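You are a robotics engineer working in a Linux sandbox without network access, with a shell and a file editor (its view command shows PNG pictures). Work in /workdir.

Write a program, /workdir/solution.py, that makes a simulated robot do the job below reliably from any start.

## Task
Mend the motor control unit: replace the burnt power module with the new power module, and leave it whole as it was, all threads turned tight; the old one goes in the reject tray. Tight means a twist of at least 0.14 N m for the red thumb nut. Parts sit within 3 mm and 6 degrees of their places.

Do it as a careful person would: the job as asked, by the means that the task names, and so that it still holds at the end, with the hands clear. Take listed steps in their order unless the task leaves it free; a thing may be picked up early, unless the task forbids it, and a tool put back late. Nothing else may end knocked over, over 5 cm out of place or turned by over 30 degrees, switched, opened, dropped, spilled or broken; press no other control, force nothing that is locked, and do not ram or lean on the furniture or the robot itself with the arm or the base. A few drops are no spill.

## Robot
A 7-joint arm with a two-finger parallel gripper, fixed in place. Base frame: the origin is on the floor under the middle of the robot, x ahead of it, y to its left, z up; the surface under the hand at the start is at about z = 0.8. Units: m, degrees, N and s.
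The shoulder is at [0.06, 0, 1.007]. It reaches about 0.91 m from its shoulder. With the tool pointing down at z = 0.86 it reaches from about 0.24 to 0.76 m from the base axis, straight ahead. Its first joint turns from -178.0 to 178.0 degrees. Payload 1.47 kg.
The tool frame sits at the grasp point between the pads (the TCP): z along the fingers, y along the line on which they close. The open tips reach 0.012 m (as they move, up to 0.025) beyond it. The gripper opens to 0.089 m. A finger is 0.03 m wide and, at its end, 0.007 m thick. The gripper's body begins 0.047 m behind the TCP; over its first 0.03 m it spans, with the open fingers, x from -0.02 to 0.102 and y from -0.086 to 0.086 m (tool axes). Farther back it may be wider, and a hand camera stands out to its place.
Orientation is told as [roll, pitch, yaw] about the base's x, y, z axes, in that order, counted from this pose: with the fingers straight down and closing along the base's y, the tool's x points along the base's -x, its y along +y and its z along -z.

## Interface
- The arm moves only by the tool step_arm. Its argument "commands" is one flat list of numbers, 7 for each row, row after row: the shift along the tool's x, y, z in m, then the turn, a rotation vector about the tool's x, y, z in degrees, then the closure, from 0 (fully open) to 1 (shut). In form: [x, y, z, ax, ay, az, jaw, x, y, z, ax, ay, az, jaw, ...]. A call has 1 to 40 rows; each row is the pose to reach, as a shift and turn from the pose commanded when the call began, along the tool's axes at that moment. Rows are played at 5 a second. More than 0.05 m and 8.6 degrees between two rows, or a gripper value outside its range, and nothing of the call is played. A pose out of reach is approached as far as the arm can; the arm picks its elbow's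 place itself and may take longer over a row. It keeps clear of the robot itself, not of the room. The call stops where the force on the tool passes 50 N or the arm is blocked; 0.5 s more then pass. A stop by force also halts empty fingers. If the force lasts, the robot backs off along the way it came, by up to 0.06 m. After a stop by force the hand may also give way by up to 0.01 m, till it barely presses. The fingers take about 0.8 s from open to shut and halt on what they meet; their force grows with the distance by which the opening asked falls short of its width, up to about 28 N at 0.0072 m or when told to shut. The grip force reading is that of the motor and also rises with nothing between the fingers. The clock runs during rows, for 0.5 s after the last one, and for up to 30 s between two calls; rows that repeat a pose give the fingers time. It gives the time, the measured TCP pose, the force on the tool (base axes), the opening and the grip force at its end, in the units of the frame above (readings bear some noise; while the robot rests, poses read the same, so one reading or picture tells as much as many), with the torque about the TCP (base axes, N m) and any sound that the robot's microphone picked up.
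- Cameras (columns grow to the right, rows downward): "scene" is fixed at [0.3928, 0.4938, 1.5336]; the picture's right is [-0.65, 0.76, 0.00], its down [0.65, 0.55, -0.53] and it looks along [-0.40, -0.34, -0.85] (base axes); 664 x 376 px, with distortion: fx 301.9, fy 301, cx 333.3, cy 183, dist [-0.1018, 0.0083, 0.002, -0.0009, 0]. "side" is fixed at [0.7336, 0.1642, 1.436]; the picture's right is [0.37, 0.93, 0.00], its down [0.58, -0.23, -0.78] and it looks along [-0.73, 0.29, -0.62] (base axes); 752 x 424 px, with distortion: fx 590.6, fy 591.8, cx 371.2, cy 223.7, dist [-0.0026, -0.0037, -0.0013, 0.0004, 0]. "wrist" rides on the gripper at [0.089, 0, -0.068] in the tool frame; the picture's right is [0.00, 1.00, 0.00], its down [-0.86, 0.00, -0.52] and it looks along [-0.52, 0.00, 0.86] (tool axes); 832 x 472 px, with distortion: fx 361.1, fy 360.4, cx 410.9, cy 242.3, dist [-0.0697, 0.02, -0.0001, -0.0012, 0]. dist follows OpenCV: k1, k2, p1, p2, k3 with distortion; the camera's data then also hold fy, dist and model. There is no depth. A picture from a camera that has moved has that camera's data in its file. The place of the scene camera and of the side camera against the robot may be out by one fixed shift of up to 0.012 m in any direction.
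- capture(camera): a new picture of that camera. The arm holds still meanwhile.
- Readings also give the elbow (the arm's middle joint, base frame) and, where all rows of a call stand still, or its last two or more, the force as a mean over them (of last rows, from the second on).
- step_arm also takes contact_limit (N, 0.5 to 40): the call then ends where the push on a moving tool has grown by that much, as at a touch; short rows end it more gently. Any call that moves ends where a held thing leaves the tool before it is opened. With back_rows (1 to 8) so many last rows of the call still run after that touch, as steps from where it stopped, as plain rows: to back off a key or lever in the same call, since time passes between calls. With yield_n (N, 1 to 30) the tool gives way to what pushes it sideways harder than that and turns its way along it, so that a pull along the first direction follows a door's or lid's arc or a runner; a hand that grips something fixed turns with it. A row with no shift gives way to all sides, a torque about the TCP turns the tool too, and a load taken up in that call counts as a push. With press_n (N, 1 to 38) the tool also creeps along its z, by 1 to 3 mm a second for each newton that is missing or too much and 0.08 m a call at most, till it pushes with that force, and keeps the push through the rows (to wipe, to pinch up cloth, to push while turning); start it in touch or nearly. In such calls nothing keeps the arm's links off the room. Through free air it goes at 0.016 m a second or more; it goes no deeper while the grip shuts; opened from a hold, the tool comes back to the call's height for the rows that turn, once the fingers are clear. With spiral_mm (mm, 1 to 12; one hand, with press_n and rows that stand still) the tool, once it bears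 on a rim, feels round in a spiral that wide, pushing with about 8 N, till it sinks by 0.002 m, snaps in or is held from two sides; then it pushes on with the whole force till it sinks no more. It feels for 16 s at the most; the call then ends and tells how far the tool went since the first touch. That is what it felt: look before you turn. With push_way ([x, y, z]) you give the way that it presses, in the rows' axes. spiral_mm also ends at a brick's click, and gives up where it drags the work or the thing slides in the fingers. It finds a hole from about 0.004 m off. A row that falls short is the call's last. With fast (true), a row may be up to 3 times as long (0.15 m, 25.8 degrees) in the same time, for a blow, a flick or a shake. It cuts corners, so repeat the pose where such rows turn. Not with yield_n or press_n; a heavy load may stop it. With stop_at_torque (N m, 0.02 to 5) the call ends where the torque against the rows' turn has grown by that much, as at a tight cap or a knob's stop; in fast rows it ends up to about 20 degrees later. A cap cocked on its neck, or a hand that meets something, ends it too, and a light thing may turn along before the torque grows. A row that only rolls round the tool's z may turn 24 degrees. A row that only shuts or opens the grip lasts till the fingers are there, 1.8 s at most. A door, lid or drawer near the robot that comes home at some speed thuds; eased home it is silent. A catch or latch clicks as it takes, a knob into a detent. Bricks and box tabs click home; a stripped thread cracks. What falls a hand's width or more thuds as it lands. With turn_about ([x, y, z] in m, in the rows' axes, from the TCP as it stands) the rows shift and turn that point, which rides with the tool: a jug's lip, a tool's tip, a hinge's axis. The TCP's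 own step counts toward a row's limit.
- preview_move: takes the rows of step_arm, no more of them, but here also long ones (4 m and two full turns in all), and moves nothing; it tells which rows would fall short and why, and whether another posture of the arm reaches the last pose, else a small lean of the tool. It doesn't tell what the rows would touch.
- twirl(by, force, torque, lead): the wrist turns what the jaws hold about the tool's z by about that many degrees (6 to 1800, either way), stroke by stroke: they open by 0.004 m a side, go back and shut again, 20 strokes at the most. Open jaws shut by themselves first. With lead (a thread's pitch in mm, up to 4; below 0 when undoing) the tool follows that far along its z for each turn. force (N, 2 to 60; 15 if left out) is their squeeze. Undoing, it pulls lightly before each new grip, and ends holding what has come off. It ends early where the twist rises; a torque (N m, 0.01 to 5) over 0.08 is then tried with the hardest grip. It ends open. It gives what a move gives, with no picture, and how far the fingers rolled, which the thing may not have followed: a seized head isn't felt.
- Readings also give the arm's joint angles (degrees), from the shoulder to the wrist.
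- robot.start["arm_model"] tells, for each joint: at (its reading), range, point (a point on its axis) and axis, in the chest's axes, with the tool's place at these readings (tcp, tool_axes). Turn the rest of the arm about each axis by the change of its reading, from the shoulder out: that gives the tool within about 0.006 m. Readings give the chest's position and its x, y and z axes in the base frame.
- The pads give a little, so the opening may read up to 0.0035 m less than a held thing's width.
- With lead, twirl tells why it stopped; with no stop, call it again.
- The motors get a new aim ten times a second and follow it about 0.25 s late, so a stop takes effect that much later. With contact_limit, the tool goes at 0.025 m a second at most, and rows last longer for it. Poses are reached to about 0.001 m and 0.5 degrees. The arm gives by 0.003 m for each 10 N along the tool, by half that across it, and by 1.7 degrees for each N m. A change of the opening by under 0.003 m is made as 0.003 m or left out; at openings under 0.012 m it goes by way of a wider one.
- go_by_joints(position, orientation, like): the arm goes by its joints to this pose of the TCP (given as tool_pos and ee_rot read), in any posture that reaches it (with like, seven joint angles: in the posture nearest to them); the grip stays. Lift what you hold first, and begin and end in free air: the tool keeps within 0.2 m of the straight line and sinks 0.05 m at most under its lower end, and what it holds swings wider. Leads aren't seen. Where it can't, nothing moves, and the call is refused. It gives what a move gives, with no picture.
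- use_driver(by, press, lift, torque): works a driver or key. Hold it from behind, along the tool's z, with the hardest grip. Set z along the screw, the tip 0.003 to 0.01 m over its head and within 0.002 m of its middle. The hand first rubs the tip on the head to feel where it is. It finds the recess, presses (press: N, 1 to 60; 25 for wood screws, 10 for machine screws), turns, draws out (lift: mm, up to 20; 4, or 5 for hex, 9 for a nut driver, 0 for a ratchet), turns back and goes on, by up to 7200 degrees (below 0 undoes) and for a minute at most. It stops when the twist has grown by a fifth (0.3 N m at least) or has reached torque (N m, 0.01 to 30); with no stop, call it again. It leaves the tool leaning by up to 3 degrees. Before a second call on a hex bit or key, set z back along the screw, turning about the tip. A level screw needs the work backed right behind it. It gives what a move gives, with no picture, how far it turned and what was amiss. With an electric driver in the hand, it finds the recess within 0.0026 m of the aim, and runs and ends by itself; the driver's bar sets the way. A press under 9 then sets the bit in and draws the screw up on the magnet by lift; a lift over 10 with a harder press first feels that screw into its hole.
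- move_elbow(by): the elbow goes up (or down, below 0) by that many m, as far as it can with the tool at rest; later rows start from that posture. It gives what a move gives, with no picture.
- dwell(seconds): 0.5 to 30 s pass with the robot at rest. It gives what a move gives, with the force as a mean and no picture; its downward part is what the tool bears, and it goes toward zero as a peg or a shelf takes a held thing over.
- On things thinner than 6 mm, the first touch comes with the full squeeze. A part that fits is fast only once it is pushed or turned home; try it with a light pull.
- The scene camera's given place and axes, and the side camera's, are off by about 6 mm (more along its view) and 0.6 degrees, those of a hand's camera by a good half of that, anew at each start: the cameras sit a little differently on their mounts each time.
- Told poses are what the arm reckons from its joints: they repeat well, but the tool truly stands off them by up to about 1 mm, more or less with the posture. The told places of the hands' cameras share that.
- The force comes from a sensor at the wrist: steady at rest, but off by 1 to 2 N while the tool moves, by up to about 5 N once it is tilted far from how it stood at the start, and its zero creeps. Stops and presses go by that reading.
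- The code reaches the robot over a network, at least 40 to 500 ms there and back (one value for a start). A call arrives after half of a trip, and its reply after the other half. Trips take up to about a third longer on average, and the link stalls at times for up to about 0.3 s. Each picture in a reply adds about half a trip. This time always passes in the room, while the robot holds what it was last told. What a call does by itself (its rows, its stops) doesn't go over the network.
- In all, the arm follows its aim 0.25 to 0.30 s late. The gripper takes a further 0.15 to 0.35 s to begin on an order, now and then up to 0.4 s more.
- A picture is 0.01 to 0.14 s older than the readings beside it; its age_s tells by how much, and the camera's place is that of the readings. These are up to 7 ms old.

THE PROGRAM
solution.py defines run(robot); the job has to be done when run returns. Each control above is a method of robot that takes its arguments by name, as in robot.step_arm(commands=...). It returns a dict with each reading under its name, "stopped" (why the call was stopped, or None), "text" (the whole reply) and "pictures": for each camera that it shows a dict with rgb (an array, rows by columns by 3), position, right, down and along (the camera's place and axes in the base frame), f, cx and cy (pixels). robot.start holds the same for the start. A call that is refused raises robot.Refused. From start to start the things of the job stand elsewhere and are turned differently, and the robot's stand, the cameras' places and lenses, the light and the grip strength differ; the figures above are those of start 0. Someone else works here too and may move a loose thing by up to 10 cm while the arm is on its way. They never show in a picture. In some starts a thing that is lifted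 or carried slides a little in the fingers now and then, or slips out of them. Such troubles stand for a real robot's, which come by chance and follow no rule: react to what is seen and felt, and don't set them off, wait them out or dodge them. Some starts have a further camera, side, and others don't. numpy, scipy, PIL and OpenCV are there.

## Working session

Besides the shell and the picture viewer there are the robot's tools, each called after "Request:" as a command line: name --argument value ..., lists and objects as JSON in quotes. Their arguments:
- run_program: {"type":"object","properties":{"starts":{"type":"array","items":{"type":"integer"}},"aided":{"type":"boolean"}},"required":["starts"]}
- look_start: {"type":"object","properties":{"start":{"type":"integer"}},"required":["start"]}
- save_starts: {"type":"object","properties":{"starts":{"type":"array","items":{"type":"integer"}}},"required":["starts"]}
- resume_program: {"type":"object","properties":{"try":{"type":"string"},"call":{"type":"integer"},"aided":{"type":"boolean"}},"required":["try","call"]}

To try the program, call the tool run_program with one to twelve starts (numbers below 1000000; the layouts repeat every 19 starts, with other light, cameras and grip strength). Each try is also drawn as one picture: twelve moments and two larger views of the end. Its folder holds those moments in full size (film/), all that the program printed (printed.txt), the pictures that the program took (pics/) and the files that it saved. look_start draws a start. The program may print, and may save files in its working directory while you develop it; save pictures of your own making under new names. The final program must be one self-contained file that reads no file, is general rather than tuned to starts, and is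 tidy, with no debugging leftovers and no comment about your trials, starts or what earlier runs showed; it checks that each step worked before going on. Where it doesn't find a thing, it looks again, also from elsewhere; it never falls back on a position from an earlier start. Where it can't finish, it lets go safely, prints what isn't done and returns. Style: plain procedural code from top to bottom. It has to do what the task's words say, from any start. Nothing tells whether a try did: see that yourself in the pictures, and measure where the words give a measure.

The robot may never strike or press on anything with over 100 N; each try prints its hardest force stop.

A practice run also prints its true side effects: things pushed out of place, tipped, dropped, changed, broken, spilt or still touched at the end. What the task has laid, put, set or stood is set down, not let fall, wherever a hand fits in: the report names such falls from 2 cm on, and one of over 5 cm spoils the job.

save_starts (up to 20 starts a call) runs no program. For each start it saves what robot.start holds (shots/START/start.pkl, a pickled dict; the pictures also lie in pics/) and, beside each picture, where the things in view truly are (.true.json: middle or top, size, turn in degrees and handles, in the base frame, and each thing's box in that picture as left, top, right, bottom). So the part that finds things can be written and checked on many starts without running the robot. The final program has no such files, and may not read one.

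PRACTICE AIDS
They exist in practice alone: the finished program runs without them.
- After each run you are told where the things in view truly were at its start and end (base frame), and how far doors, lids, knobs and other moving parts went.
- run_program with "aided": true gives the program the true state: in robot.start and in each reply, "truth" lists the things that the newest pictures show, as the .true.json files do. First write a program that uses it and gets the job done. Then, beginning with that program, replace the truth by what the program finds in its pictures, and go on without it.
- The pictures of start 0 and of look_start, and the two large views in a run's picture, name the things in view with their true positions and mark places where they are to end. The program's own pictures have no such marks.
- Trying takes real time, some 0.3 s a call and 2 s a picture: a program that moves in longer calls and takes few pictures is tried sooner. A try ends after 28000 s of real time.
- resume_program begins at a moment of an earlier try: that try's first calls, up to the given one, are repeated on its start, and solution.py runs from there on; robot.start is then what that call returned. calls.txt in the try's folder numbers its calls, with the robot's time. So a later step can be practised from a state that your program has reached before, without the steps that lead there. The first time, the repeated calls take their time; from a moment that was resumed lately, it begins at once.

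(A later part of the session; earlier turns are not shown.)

View /workdir/v/scene_a.jpg

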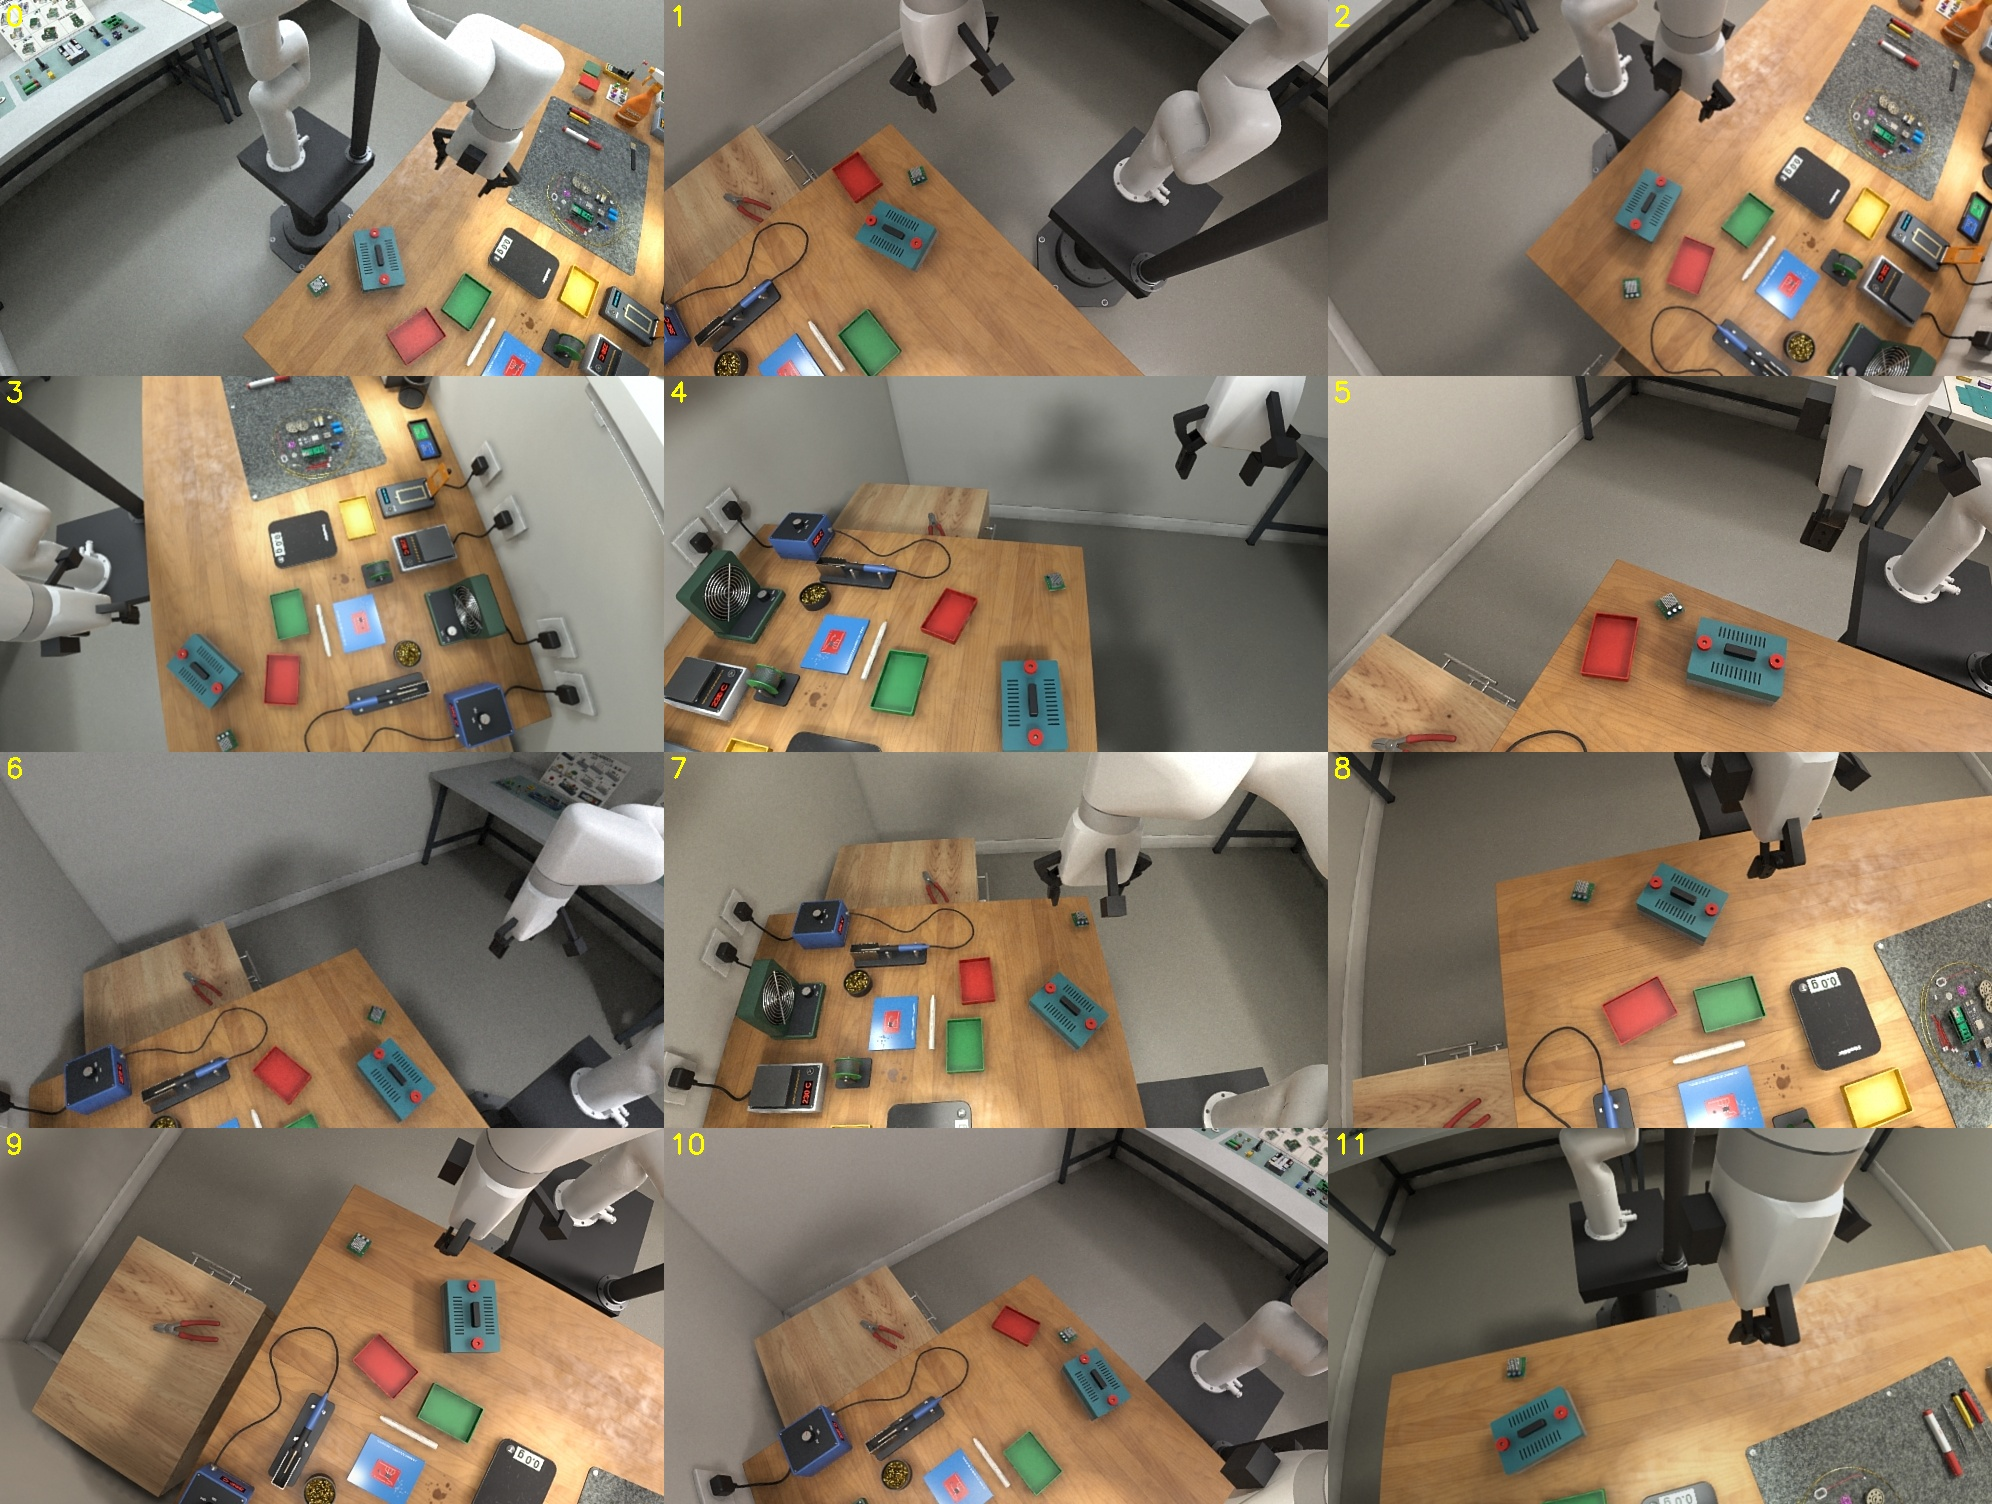

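View /workdir/v/wrist_a.jpg

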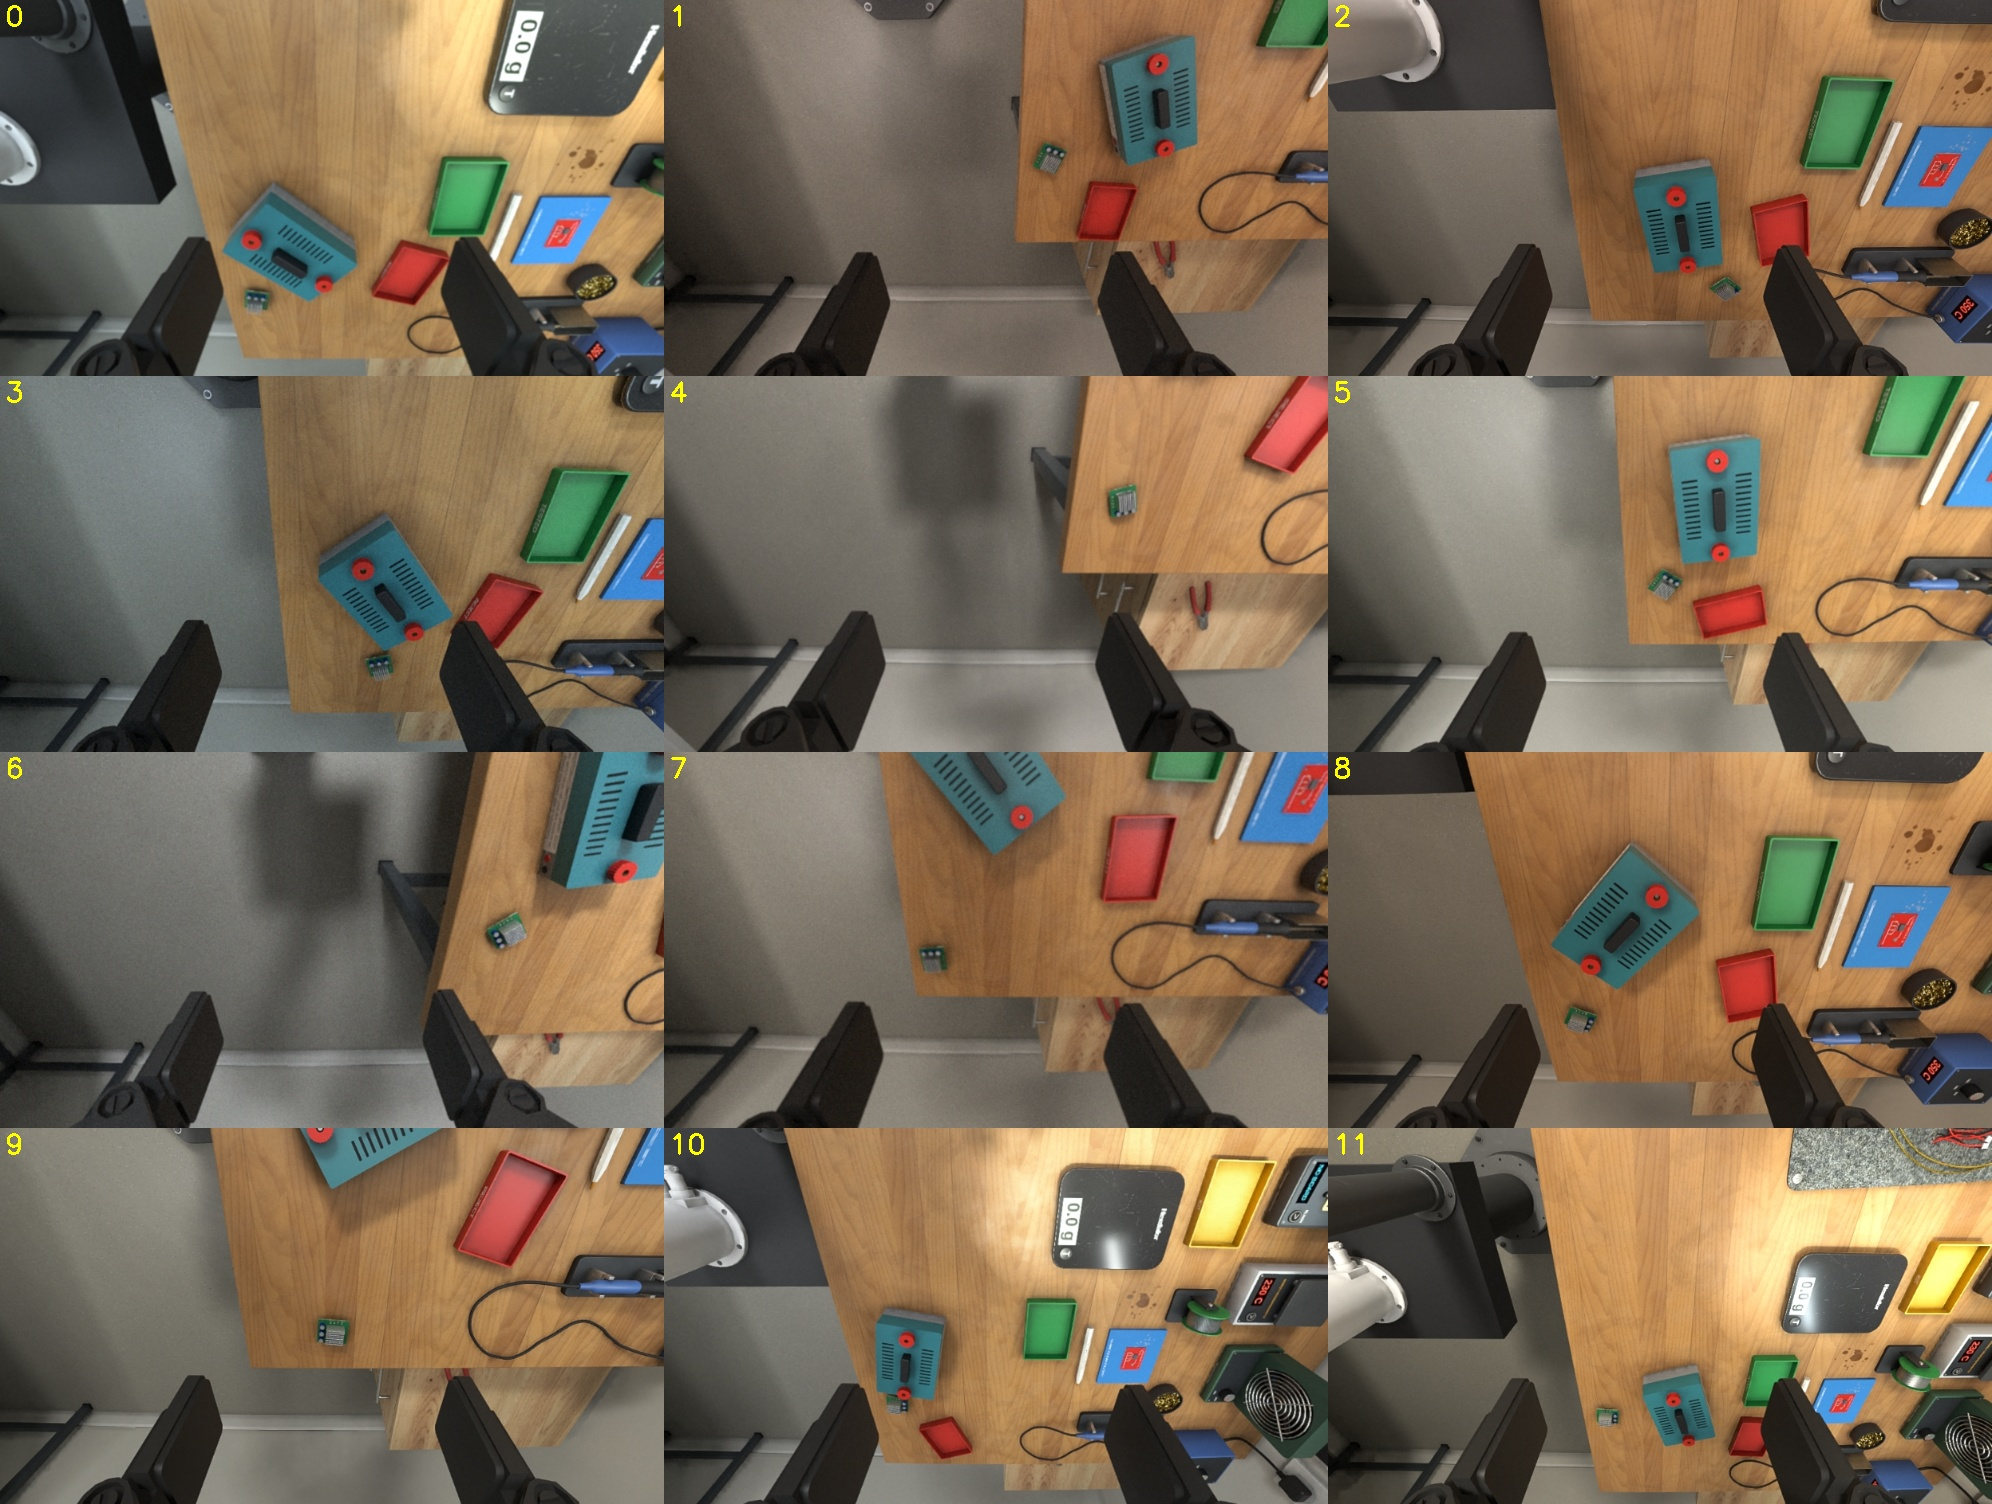

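```bash
cd /workdir; mkdir -p dev; cat > dev/lib0.py <<'E'
import numpy as np, cv2, pickle, json
from scipy.spatial.transform import Rotation as Rot
R0=np.diag([-1.,1.,-1.])
S={}
def note(r,tag=''):
    S['r']=r
    if 'truth' in r and r['truth']: S['truth']=r['truth']
    print(tag,'t',r.get('clock'),'p',r.get('tool_pos'),'rot',r.get('ee_rot'),'F',r.get('contact_force'),'T',r.get('wrist_torque'),'w',r.get('gripper_width'),'g',r.get('grasp_force'),'j',r.get('joint angles'),'stop',r.get('stopped'))
    return r
def pose():
    r=S['r']
    return np.array(r['tool_pos']), Rot.from_euler('xyz',r['ee_rot'],degrees=True).as_matrix()@R0
def yawR(yaw,tilt=0):
    return Rot.from_euler('z',yaw,degrees=True).as_matrix()@R0@Rot.from_euler('y',tilt,degrees=True).as_matrix()
def jaw_for(w): return float(np.clip(1-w/0.089,0,1))
def move(robot,p,yaw=None,jaw=None,tilt=0,step=0.04,hold=0,tag='move',**kw):
    p0,Ra=pose()
    if jaw is not None: S['jaw']=jaw
    y0=S['r']['ee_rot'][2]
    j1=S['r']['joint angles'][0]
    Rt0=yawR(y0).T@Ra
    t0=Rot.from_matrix(Rt0).as_rotvec(degrees=True)[1]
    if yaw is None: yaw=y0
    az=np.degrees(np.arctan2(p0[1],p0[0]-0.06)); az1=np.degrees(np.arctan2(p[1],p[0]-0.06))
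    y0=az-((az-y0)%360); yaw=az1-((az1-yaw)%360)
    n=int(max(1,np.ceil(np.linalg.norm(np.array(p)-p0)/step),np.ceil(np.hypot(yaw-y0,tilt-t0)/7.8)))
    k=0
    while k<n:
        pa,Ra=pose(); rows=[]
        ks=list(range(k+1,min(n,k+20)+1))
        for i in ks:
            f=i/n
            pi=p0+(np.array(p)-p0)*f; Ri=yawR(y0+(yaw-y0)*f,t0+(tilt-t0)*f)
            rows.append(list(Ra.T@(pi-pa))+list(Rot.from_matrix(Ra.T@Ri).as_rotvec(degrees=True))+[S['jaw']])
        k=ks[-1]
        if k==n: rows+= [rows[-1]]*hold
        r=note(robot.step_arm(commands=[float(x) for row in rows for x in row],**kw),tag)
        if r['stopped']: break
    return r
def grip(robot,jaw,n=1):
    S['jaw']=jaw
    return note(robot.step_arm(commands=[0,0,0,0,0,0,jaw]*n),'grip')
def snap(robot,name,cam='wrist'):
    r=robot.capture(camera=cam)
    if 'truth' in r: S['truth']=r['truth']
    pic=r['pictures'][cam]
    pickle.dump(dict(pic=pic,r={k:v for k,v in S['r'].items() if k not in('pictures',)},truth=r.get('truth')),open(name+'.pkl','wb'))
    return pic
def things(name,tr=None):
    tr=S['truth'] if tr is None else tr
    if isinstance(tr,dict): tr=tr.get('things',tr)
    return [t for t in tr if t['name']==name and 'centre' in t]
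def begin(robot):
    S['jaw']=0.0
    note(robot.start,'start')
E
cat > dev/e1.py <<'E'
def run(robot):
    begin(robot)
    print(type(robot.start['truth']), robot.start['truth'])
    u=things('motor control unit')[0]; m=things('power module')[0]
    c=np.array(u['centre']); mc=np.array(m['centre'])
    r=move(robot,[c[0],c[1],1.0],u['yaw']-90)
    print(r['text']); print(r.keys(), r['pictures'].keys())
    snap(robot,'a')
    move(robot,[c[0],c[1],0.90],u['yaw']-90)
    snap(robot,'b')
    move(robot,[c[0],c[1],0.92],u['yaw']-180)
    snap(robot,'c')
    move(robot,[mc[0],mc[1],0.92],m['yaw'])
    snap(robot,'d')
    move(robot,[mc[0],mc[1],0.85],m['yaw'])
    snap(robot,'e')
    move(robot,[mc[0],mc[1],0.85],m['yaw']-90)
    snap(robot,'f')
    move(robot,[mc[0],mc[1],0.92],m['yaw']-90)
    r=move(robot,[mc[0],mc[1],0.92],m['yaw']+90)
    r=move(robot,[mc[0],mc[1],0.85],m['yaw']+90)
    snap(robot,'g')
    print(r['text'])
E
cat dev/lib0.py dev/e1.py > solution.py
```

```text
(no output)
```

Request:
run_program --starts '[0]' --aided true

```text
start 0: the program ran to its end; ended at 21 s after 17 calls; force stops 0; side effects: none; picture: runs/002_start0/film.png
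truly, at the start (base frame, m): motor control unit middle [0.17, 0.436, 0.83], turned 48.0 degrees; control unit cover middle [0.17, 0.436, 0.847], turned 48.0 degrees; power module middle [0.305, 0.366, 0.812], turned -101.0 degrees; red thumb nut middle [0.134, 0.395, 0.858], turned 48.0 degrees; red thumb nut middle [0.207, 0.477, 0.858], turned 48.0 degrees; reject tray top [0.247, 0.603, 0.802], turned -19.0 degrees; parts scale tare button middle [-0.023, 0.663, 0.819], slid to -0.0 (shut 0.0, open 0.002); tested parts tray middle [0.11, 0.655, 0.808], turned 0.0 degrees; parts scale middle [-0.065, 0.725, 0.809], turned 0.0 degrees; reject tray middle [0.247, 0.603, 0.808], turned -19.0 degrees; flux pen middle [0.171, 0.725, 0.806], turned -90.0 degrees; soldering tile middle [0.17, 0.81, 0.803], turned 0.0 degrees; load switch board middle [0.17, 0.814, 0.808], turned 0.0 degrees
truly, at the end (base frame, m): motor control unit middle [0.17, 0.436, 0.83], turned 48.0 degrees; control unit cover middle [0.17, 0.436, 0.847], turned 48.0 degrees; power module middle [0.398, 0.4, 0.812], turned -94.0 degrees; red thumb nut middle [0.134, 0.395, 0.858], turned 48.0 degrees; red thumb nut middle [0.207, 0.477, 0.858], turned 48.0 degrees; reject tray top [0.247, 0.603, 0.802], turned -19.0 degrees; reject tray middle [0.247, 0.603, 0.808], turned -19.0 degrees; tested parts tray middle [0.11, 0.655, 0.808], turned 0.0 degrees; flux pen middle [0.171, 0.725, 0.806], turned -90.0 degrees; iron cord middle [0.422, 0.75, 0.808]; soldering iron middle [0.34, 0.823, 0.838], turned 0.0 degrees; parts scale tare button middle [-0.023, 0.663, 0.819], slid to -0.0 (shut 0.0, open 0.002)
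truly, parts that move: parts scale tare button slides from 0 (shut) to 2 (open) mm: -0 at the start, -0 to -0 on the way, -0 at the end
7, -4.9, -7.7, 116.8, -0.5, 68.2, -61.9]
elbow: [0.0699, 0.0259, 1.3029]
joints allow a turn about the tool's z of: [230.0, -110.0]
chest position: [0.0001, 0.0001, 1.0068]
chest axes: [[1.0, 0.0, 0.0], [0.0, 1.0, 0.0], [0.0, 0.0, 1.0]]
dict_keys(['stopped', 'text', 'clock', 'tool_pos', 'ee_rot', 'contact_force', 'wrist_torque', 'gripper_width', 'grasp_force', 'joint angles', 'elbow', "joints allow a turn about the tool's z of", 'chest position', 'chest axes', 'truth', 'pictures']) dict_keys([])
move t 3.2 p [0.1704, 0.4362, 0.9001] rot [0.1, -0.2, -42.3] F [-0.3, 0.0, -0.2] T [-0.01, -0.03, 0.01] w 0.0887 g 0.0 j [82.3, 1.0, -6.5, 127.5, -0.1, 51.5, -61.8] stop None
move t 6.4 p [0.1697, 0.4363, 0.92] rot [0.0, 0.1, -131.9] F [-0.1, 0.2, 0.2] T [-0.03, -0.02, 0.0] w 0.0887 g 0.1 j [79.5, -0.7, -3.5, 125.9, -0.2, 54.7, 27.9] stop None
move t 8.0 p [0.3054, 0.3654, 0.9193] rot [-0.2, 0.3, -100.6] F [-0.1, -0.4, 0.1] T [0.06, -0.02, 0.01] w 0.0887 g 0.1 j [68.9, -2.6, -12.8, 128.1, -0.3, 54.2, -23.1] stop None
move t 9.2 p [0.3054, 0.3665, 0.8502] rot [0.0, -0.4, -101.3] F [-0.1, 0.3, 0.4] T [-0.05, -0.01, 0.0] w 0.0887 g 0.0 j [68.1, 4.7, -11.9, 132.3, 1.2, 43.4, -23.3] stop None
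move t 12.4 p [0.3047, 0.3662, 0.8502] rot [0.0, 0.1, 168.8] F [-0.1, -0.3, -0.2] T [0.05, -0.02, 0.01] w 0.0887 g 0.1 j [69.3, 4.5, -13.1, 132.8, 1.3, 42.9, 66.5] stop None
move t 13.6 p [0.3051, 0.3647, 0.9202] rot [0.0, 0.1, 169.0] F [-0.2, 0.1, -0.4] T [-0.01, -0.02, -0.01] w 0.0887 g 0.0 j [68.6, -2.7, -12.3, 128.0, -0.8, 54.5, 67.8] stop None
move t 18.2 p [0.3047, 0.3664, 0.9198] rot [0.0, 0.1, -40.5] F [-0.2, 0.0, 0.1] T [0.0, -0.03, 0.0] w 0.0887 g 0.1 j [67.1, -2.4, -10.8, 127.8, -0.4, 54.5, -83.0] stop None
move t 19.7 p [0.3053, 0.3658, 0.9198] rot [0.1, 0.1, -11.3] F [-0.2, -0.2, 0.2] T [0.04, -0.03, 0.01] w 0.0887 g 0.1 j [66.7, -2.4, -10.6, 127.8, -0.4, 54.6, -112.3] stop None
move t 20.7 p [0.3049, 0.3658, 0.8496] rot [0.1, -0.1, -11.0] F [0.2, -0.1, 0.0] T [0.01, 0.04, 0.0] w 0.0887 g 0.0 j [65.9, 4.4, -9.7, 133.0, 1.1, 42.6, -113.6] stop None
clock: 20.7
tool_pos: [0.3049, 0.3658, 0.8496]
ee_rot: [0.1, -0.1, -11.0]
contact_force: [0.2, -0.1, 0.0]
wrist_torque: [0.01, 0.04, 0.0]
gripper_width: 0.0887
grasp_force: 0.0
joint angles: [65.9, 4.4, -9.7, 133.0, 1.1, 42.6, -113.6]
elbow: [0.0977, 0.0638, 1.295]
joints allow a turn about the tool's z of: [290.0, -60.0]
chest position: [0.0001, 0.0001, 1.0068]
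chest axes: [[1.0, 0.0, 0.0], [0.0, 1.0, 0.0], [0.0, 0.0, 1.0]]
```

```bash
cd /workdir; ls -R runs/002_start0; cat runs/002_start0/calls.txt | cut -c1-200
```

```text
runs/002_start0:
a.pkl
b.pkl
c.pkl
calls.txt
d.pkl
e.pkl
f.pkl
film
film.png
g.pkl
pics
printed.txt
solution.py

runs/002_start0/film:
00_0s.png
01_0s.png
02_6s.png
03_6s.png
04_6s.png
05_12s.png
06_12s.png
07_18s.png
08_18s.png
09_18s.png
10_21s.png
11_21s.png

runs/002_start0/pics:
000_scene.json
000_scene.png
000_side.json
000_side.png
000_wrist.json
000_wrist.png
002_wrist.json
002_wrist.png
004_wrist.json
004_wrist.png
007_wrist.json
007_wrist.png
009_wrist.json
009_wrist.png
011_wrist.json
011_wrist.png
014_wrist.json
014_wrist.png
020_wrist.json
020_wrist.png
1 1.9 s step_arm
2 1.9 s capture
3 3.2 s step_arm
4 3.3 s capture
5 6.4 s step_arm
6 6.5 s capture
7 8.0 s step_arm
8 8.1 s capture
9 9.2 s step_arm
10 9.3 s capture
11 12.4 s step_arm
12 12.5 s capture
13 13.6 s step_arm
14 18.2 s step_arm
15 19.7 s step_arm
16 20.7 s step_arm
17 20.8 s capture
```

View /workdir/runs/002_start0/pics/004_wrist.png

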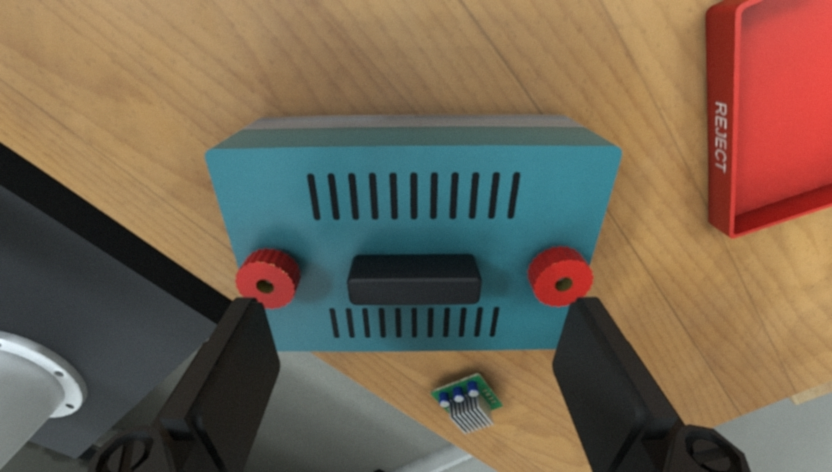

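View /workdir/runs/002_start0/pics/007_wrist.png

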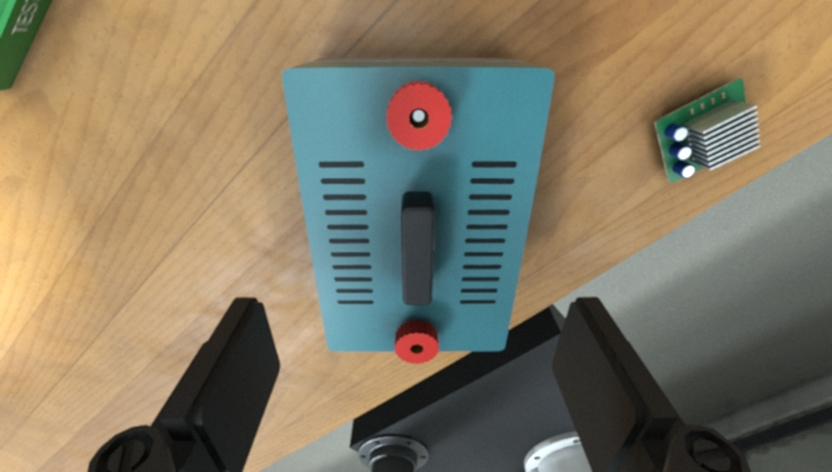

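View /workdir/runs/002_start0/pics/014_wrist.png

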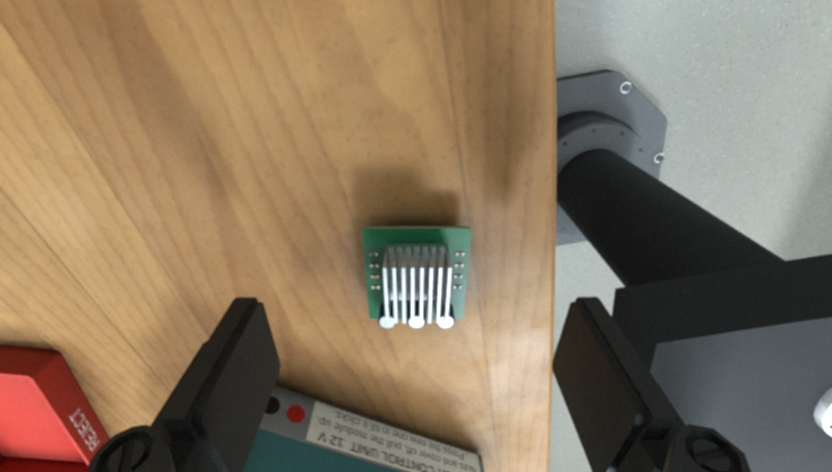

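```bash
cd /workdir; python3 -c "
import pickle,cv2,numpy as np
for n in 'abcdefg':
    d=pickle.load(open(f'runs/002_start0/{n}.pkl','rb'))
    print(n,[ (t['centre'],t['yaw']) for t in d['truth'] if t['name']=='power module'], d['pic']['position'], d['r']['tool_pos'])
im=cv2.imread('runs/002_start0/pics/014_wrist.png')
a=cv2.resize(cv2.rotate(im[370:472,250:500],cv2.ROTATE_180),None,fx=4,fy=4,interpolation=cv2.INTER_CUBIC)
b=cv2.imread('runs/002_start0/pics/011_wrist.png');c=cv2.imread('runs/002_start0/pics/020_wrist.png')
W=np.zeros((408+472,1664,3),np.uint8);W[:408,:1000]=a;W[408:,:832]=b;W[408:,832:]=c
cv2.imwrite('v/a.png',W)
"
```

```text
a [([0.305, 0.366, 0.812], -101.0)] [0.1045 0.4957 1.0687] [0.1699, 0.4359, 1.0002]
b [([0.305, 0.366, 0.812], -101.0)] [0.1044 0.4962 0.9677] [0.1704, 0.4362, 0.9001]
c [([0.305, 0.366, 0.812], -101.0)] [0.229  0.5027 0.9885] [0.1697, 0.4363, 0.92]
d [([0.305, 0.366, 0.812], -101.0)] [0.3224 0.4522 0.9881] [0.3054, 0.3654, 0.9193]
e [([0.305, 0.366, 0.812], -101.0)] [0.3229 0.4539 0.9176] [0.3054, 0.3665, 0.8502]
f [([0.305, 0.366, 0.812], -101.0)] [0.3918 0.3493 0.9187] [0.3047, 0.3662, 0.8502]
g [([0.372, 0.39, 0.812], -95.0)] [0.218  0.3827 0.9176] [0.3049, 0.3658, 0.8496]
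```

View /workdir/v/a.png

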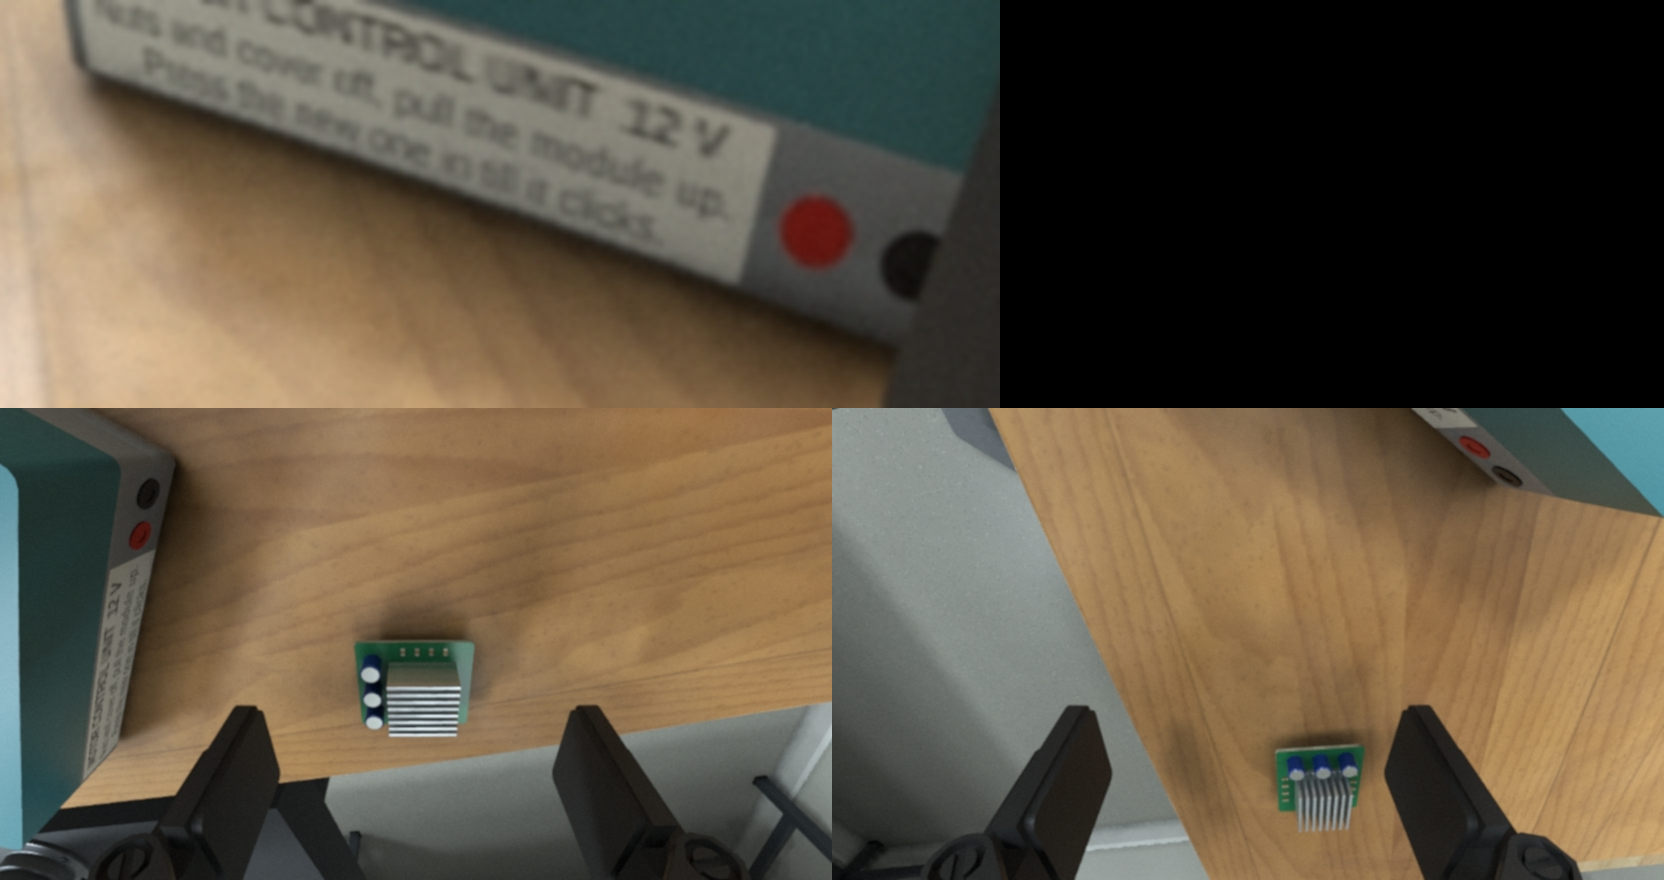

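```bash
cd /workdir; cat > dev/e2.py <<'E'
def show(robot,n):
    snap(robot,n)
    for t in S['truth']:
        if any(w in t['name'] for w in ['unit','module','nut']): print('    ',{k:v for k,v in t.items() if k!='box'})
def run(robot):
    begin(robot)
    u=things('motor control unit')[0]; nuts=things('red thumb nut')
    c=np.array(u['centre']); n0=np.array(nuts[0]['centre'])
    for j in [0.2,0.4,0.5,0.6,0.7,0.8,0.9,1.0,0.55]:
        grip(robot,j)
    move(robot,[n0[0],n0[1],0.92],u['yaw']-180)
    show(robot,'a')
    move(robot,[n0[0],n0[1],0.879],u['yaw']-180)
    show(robot,'b')
    for i in range(6):
        r=note(robot.twirl(by=-360,lead=-1.0),'twirl'); print(r['text'].split('joint angles')[0][:600]); print([k for k in r])
        show(robot,f'c{i}')
        if r['gripper_width']<0.024: break
    print(r['text'])
E
cat dev/lib0.py dev/e2.py > solution.py
```

```text
(no output)
```

Request:
run_program --starts '[0]' --aided true

```text
start 0: the program ran to its end; ended at 216 s after 25 calls; force stops 0; side effects: none; picture: runs/003_start0/film.png
truly, at the start (base frame, m): motor control unit middle [0.17, 0.436, 0.83], turned 48.0 degrees; control unit cover middle [0.17, 0.436, 0.847], turned 48.0 degrees; power module middle [0.305, 0.366, 0.812], turned -101.0 degrees; red thumb nut middle [0.134, 0.395, 0.858], turned 48.0 degrees; red thumb nut middle [0.207, 0.477, 0.858], turned 48.0 degrees; reject tray top [0.247, 0.603, 0.802], turned -19.0 degrees; parts scale tare button middle [-0.023, 0.663, 0.819], slid to -0.0 (shut 0.0, open 0.002); tested parts tray middle [0.11, 0.655, 0.808], turned 0.0 degrees; parts scale middle [-0.065, 0.725, 0.809], turned 0.0 degrees; reject tray middle [0.247, 0.603, 0.808], turned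 -19.0 degrees; flux pen middle [0.171, 0.725, 0.806], turned -90.0 degrees; soldering tile middle [0.17, 0.81, 0.803], turned 0.0 degrees; load switch board middle [0.17, 0.814, 0.808], turned 0.0 degrees
truly, at the end (base frame, m): motor control unit middle [0.17, 0.435, 0.83], turned 48.0 degrees; control unit cover middle [0.17, 0.435, 0.847], turned 48.0 degrees; power module middle [0.305, 0.366, 0.812], turned -101.0 degrees; red thumb nut middle [0.134, 0.394, 0.864], turned 47.0 degrees; red thumb nut middle [0.207, 0.476, 0.858], turned 48.0 degrees; reject tray top [0.247, 0.603, 0.802], turned -19.0 degrees; reject tray middle [0.247, 0.603, 0.808], turned -19.0 degrees; tested parts tray middle [0.11, 0.655, 0.808], turned 0.0 degrees; parts scale tare button middle [-0.023, 0.663, 0.819], slid to -0.0 (shut 0.0, open 0.002); flux pen middle [0.171, 0.725, 0.806], turned -90.0 degrees; parts scale middle [-0.065, 0.725, 0.809], turned 0.0 degrees; soldering tile middle [0.17, 0.81, 0.803], turned 0.0 degrees; load switch board middle [0.17, 0.814, 0.808], turned 0.0 degrees
truly, parts that move: parts scale tare button slides from 0 (shut) to 2 (open) mm: -0 at the start, -0 to -0 on the way, -0 at the end
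5, 0.83], 'size': [0.14, 0.096, 0.06], 'yaw': 48.0, 'tilt': 0, 'foot_top_z': [0.8, 0.859]}
     {'name': 'control unit cover', 'centre': [0.17, 0.435, 0.847], 'size': [0.14, 0.096, 0.042], 'yaw': 48.0, 'tilt': 0, 'foot_top_z': [0.826, 0.868]}
     {'name': 'power module', 'centre': [0.305, 0.366, 0.812], 'size': [0.038, 0.042, 0.025], 'yaw': -101.0, 'tilt': 0, 'foot_top_z': [0.8, 0.825]}
     {'name': 'red thumb nut', 'centre': [0.134, 0.394, 0.863], 'size': [0.022, 0.022, 0.012], 'yaw': 47.0, 'tilt': 0, 'foot_top_z': [0.857, 0.869]}
     {'name': 'red thumb nut', 'centre': [0.207, 0.476, 0.858], 'size': [0.022, 0.022, 0.012], 'yaw': 48.0, 'tilt': 0, 'foot_top_z': [0.852, 0.864]}
twirl t 215.3 p [0.1337, 0.394, 0.8847] rot [0.2, 0.2, 46.3] F [-0.5, 0.1, -0.7] T [-0.01, -0.07, 0.0] w 0.0329 g 0.0 j [53.8, -7.1, 25.2, 138.5, 4.4, 48.0, -150.4] stop None
clock: 215.3
tool_pos: [0.1337, 0.394, 0.8847]
ee_rot: [0.2, 0.2, 46.3]
contact_force: [-0.5, 0.1, -0.7]
mean force: [-0.23, -0.04, -0.66]
wrist_torque: [-0.01, -0.07, 0.0]
gripper_width: 0.0329
grasp_force: 0.0

['stopped', 'text', 'clock', 'tool_pos', 'ee_rot', 'contact_force', 'mean force', 'wrist_torque', 'gripper_width', 'grasp_force', 'joint angles', 'elbow', 'chest position', 'chest axes', 'fingers rolled', 'strokes', 'truth', 'pictures']
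     {'name': 'motor control unit', 'centre': [0.17, 0.435, 0.83], 'size': [0.14, 0.096, 0.06], 'yaw': 48.0, 'tilt': 0, 'foot_top_z': [0.8, 0.859]}
     {'name': 'control unit cover', 'centre': [0.17, 0.435, 0.847], 'size': [0.14, 0.096, 0.042], 'yaw': 48.0, 'tilt': 0, 'foot_top_z': [0.826, 0.868]}
     {'name': 'power module', 'centre': [0.305, 0.366, 0.812], 'size': [0.038, 0.042, 0.025], 'yaw': -101.0, 'tilt': 0, 'foot_top_z': [0.8, 0.825]}
     {'name': 'red thumb nut', 'centre': [0.134, 0.394, 0.864], 'size': [0.022, 0.022, 0.012], 'yaw': 47.0, 'tilt': 0, 'foot_top_z': [0.858, 0.87]}
     {'name': 'red thumb nut', 'centre': [0.207, 0.476, 0.858], 'size': [0.022, 0.022, 0.012], 'yaw': 48.0, 'tilt': 0, 'foot_top_z': [0.852, 0.864]}
clock: 215.3
tool_pos: [0.1337, 0.394, 0.8847]
ee_rot: [0.2, 0.2, 46.3]
contact_force: [-0.5, 0.1, -0.7]
mean force: [-0.23, -0.04, -0.66]
wrist_torque: [-0.01, -0.07, 0.0]
gripper_width: 0.0329
grasp_force: 0.0
joint angles: [53.8, -7.1, 25.2, 138.5, 4.4, 48.0, -150.4]
elbow: [0.0481, 0.022, 1.3041]
chest position: [0.0001, 0.0001, 1.0068]
chest axes: [[1.0, 0.0, 0.0], [0.0, 1.0, 0.0], [0.0, 0.0, 1.0]]
fingers rolled: -360.0
strokes: 3
```

```bash
cd /workdir; grep -E "^(grip|move|twirl)|nut" runs/003_start0/printed.txt | grep -v "0.207" | cut -c1-220
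```

```text
grip t 1.3 p [-0.0011, 0.4834, 1.044] rot [0.0, 0.0, 0.0] F [-0.2, 0.0, -0.1] T [0.0, -0.03, 0.0] w 0.0709 g 0.2 j [97.0, 1.6, 0.2, 102.4, 0.0, 76.0, -82.8] stop None
grip t 2.7 p [-0.0011, 0.4834, 1.044] rot [0.0, 0.0, 0.0] F [0.1, 0.2, 0.0] T [-0.02, 0.01, 0.0] w 0.0528 g 0.1 j [97.0, 1.6, 0.2, 102.4, 0.0, 76.0, -82.8] stop None
grip t 3.9 p [-0.0011, 0.4834, 1.044] rot [0.0, 0.0, 0.0] F [-0.1, -0.1, 0.1] T [0.01, -0.01, 0.0] w 0.0441 g 0.0 j [97.0, 1.6, 0.2, 102.4, 0.0, 76.0, -82.8] stop None
grip t 5.2 p [-0.0011, 0.4834, 1.044] rot [0.0, 0.0, 0.0] F [0.0, 0.2, 0.1] T [-0.03, 0.0, 0.0] w 0.0359 g 0.0 j [97.0, 1.6, 0.2, 102.4, 0.0, 76.0, -82.8] stop None
grip t 6.4 p [-0.0011, 0.4834, 1.044] rot [0.0, 0.0, 0.0] F [0.0, 0.1, 0.0] T [-0.02, 0.01, 0.0] w 0.0268 g 0.0 j [97.0, 1.6, 0.2, 102.4, 0.0, 76.0, -82.8] stop None
grip t 7.7 p [-0.0011, 0.4834, 1.044] rot [0.0, 0.0, 0.0] F [0.0, -0.1, -0.1] T [0.02, 0.01, 0.01] w 0.0181 g 0.0 j [97.0, 1.6, 0.2, 102.4, 0.0, 76.0, -82.8] stop None
grip t 8.9 p [-0.0011, 0.4834, 1.044] rot [0.0, 0.0, 0.0] F [-0.1, -0.3, 0.1] T [0.04, -0.01, 0.0] w 0.008 g 0.1 j [97.0, 1.6, 0.2, 102.4, 0.0, 76.0, -82.8] stop None
grip t 10.4 p [-0.0011, 0.4834, 1.044] rot [0.0, 0.0, 0.0] F [-0.4, 0.0, -0.2] T [0.0, -0.05, 0.0] w 0.0 g 22.6 j [97.0, 1.6, 0.2, 102.4, 0.0, 76.0, -82.8] stop None
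grip t 11.8 p [-0.0011, 0.4834, 1.044] rot [0.0, 0.0, 0.0] F [-0.1, -0.1, -0.3] T [0.01, -0.01, 0.0] w 0.0401 g 0.0 j [97.0, 1.6, 0.2, 102.4, 0.0, 76.0, -82.8] stop None
move t 15.9 p [0.134, 0.3952, 0.9201] rot [-0.2, 0.1, -132.2] F [-0.3, -0.1, 0.2] T [0.0, -0.04, 0.01] w 0.0401 g 0.2 j [78.8, -9.7, 0.5, 135.6, 0.3, 54.0, 31.3] stop None
     {'name': 'red thumb nut', 'centre': [0.134, 0.395, 0.858], 'size': [0.022, 0.022, 0.012], 'yaw': 48.0, 'tilt': 0, 'foot_top_z': [0.852, 0.864]}
move t 17.1 p [0.134, 0.395, 0.8783] rot [0.3, 0.0, -132.0] F [0.0, 0.0, 0.0] T [0.0, 0.01, 0.01] w 0.0401 g 0.0 j [78.3, -5.6, 1.2, 138.8, -0.2, 46.9, 31.7] stop None
     {'name': 'red thumb nut', 'centre': [0.134, 0.395, 0.858], 'size': [0.022, 0.022, 0.012], 'yaw': 48.0, 'tilt': 0, 'foot_top_z': [0.852, 0.864]}
twirl t 49.6 p [0.1329, 0.3939, 0.8796] rot [-0.1, 0.0, 47.1] F [-0.3, 0.1, 0.0] T [-0.01, -0.05, 0.01] w 0.0329 g 0.0 j [73.7, -6.0, 5.8, 139.1, 0.8, 46.9, -148.2] stop None
gripper_width: 0.0329
     {'name': 'red thumb nut', 'centre': [0.134, 0.395, 0.859], 'size': [0.022, 0.022, 0.012], 'yaw': 48.0, 'tilt': 0, 'foot_top_z': [0.853, 0.865]}
twirl t 83.2 p [0.1335, 0.394, 0.8808] rot [0.2, -0.1, 46.9] F [0.0, 0.2, -0.2] T [-0.02, -0.01, 0.01] w 0.0329 g 0.1 j [63.6, -6.4, 15.6, 139.1, 2.5, 46.9, -149.5] stop None
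gripper_width: 0.0329
     {'name': 'red thumb nut', 'centre': [0.134, 0.394, 0.86], 'size': [0.022, 0.022, 0.012], 'yaw': 48.0, 'tilt': 0, 'foot_top_z': [0.854, 0.866]}
twirl t 116.0 p [0.1331, 0.3936, 0.8816] rot [0.0, 0.2, 46.5] F [-0.2, -0.1, -0.1] T [0.03, -0.04, 0.01] w 0.0329 g 0.0 j [58.1, -6.6, 21.1, 138.8, 3.4, 47.6, -149.8] stop None
gripper_width: 0.0329
     {'name': 'red thumb nut', 'centre': [0.134, 0.394, 0.861], 'size': [0.022, 0.022, 0.012], 'yaw': 48.0, 'tilt': 0, 'foot_top_z': [0.855, 0.867]}
twirl t 149.0 p [0.1342, 0.3946, 0.8827] rot [-0.2, 0.1, 46.5] F [-0.1, 0.1, -0.5] T [-0.01, -0.02, 0.01] w 0.0329 g 0.0 j [55.4, -6.6, 23.8, 138.5, 3.5, 47.8, -149.8] stop None
gripper_width: 0.0329
     {'name': 'red thumb nut', 'centre': [0.134, 0.394, 0.862], 'size': [0.022, 0.022, 0.012], 'yaw': 47.0, 'tilt': 0, 'foot_top_z': [0.856, 0.868]}
twirl t 181.9 p [0.134, 0.3942, 0.8838] rot [0.1, -0.2, 46.4] F [-0.3, 0.0, -0.9] T [-0.01, -0.05, 0.0] w 0.0329 g 0.0 j [54.3, -7.2, 24.8, 138.9, 4.1, 47.5, -150.2] stop None
gripper_width: 0.0329
     {'name': 'red thumb nut', 'centre': [0.134, 0.394, 0.863], 'size': [0.022, 0.022, 0.012], 'yaw': 47.0, 'tilt': 0, 'foot_top_z': [0.857, 0.869]}
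twirl t 215.3 p [0.1337, 0.394, 0.8847] rot [0.2, 0.2, 46.3] F [-0.5, 0.1, -0.7] T [-0.01, -0.07, 0.0] w 0.0329 g 0.0 j [53.8, -7.1, 25.2, 138.5, 4.4, 48.0, -150.4] stop None
gripper_width: 0.0329
     {'name': 'red thumb nut', 'centre': [0.134, 0.394, 0.864], 'size': [0.022, 0.022, 0.012], 'yaw': 47.0, 'tilt': 0, 'foot_top_z': [0.858, 0.87]}
gripper_width: 0.0329
```

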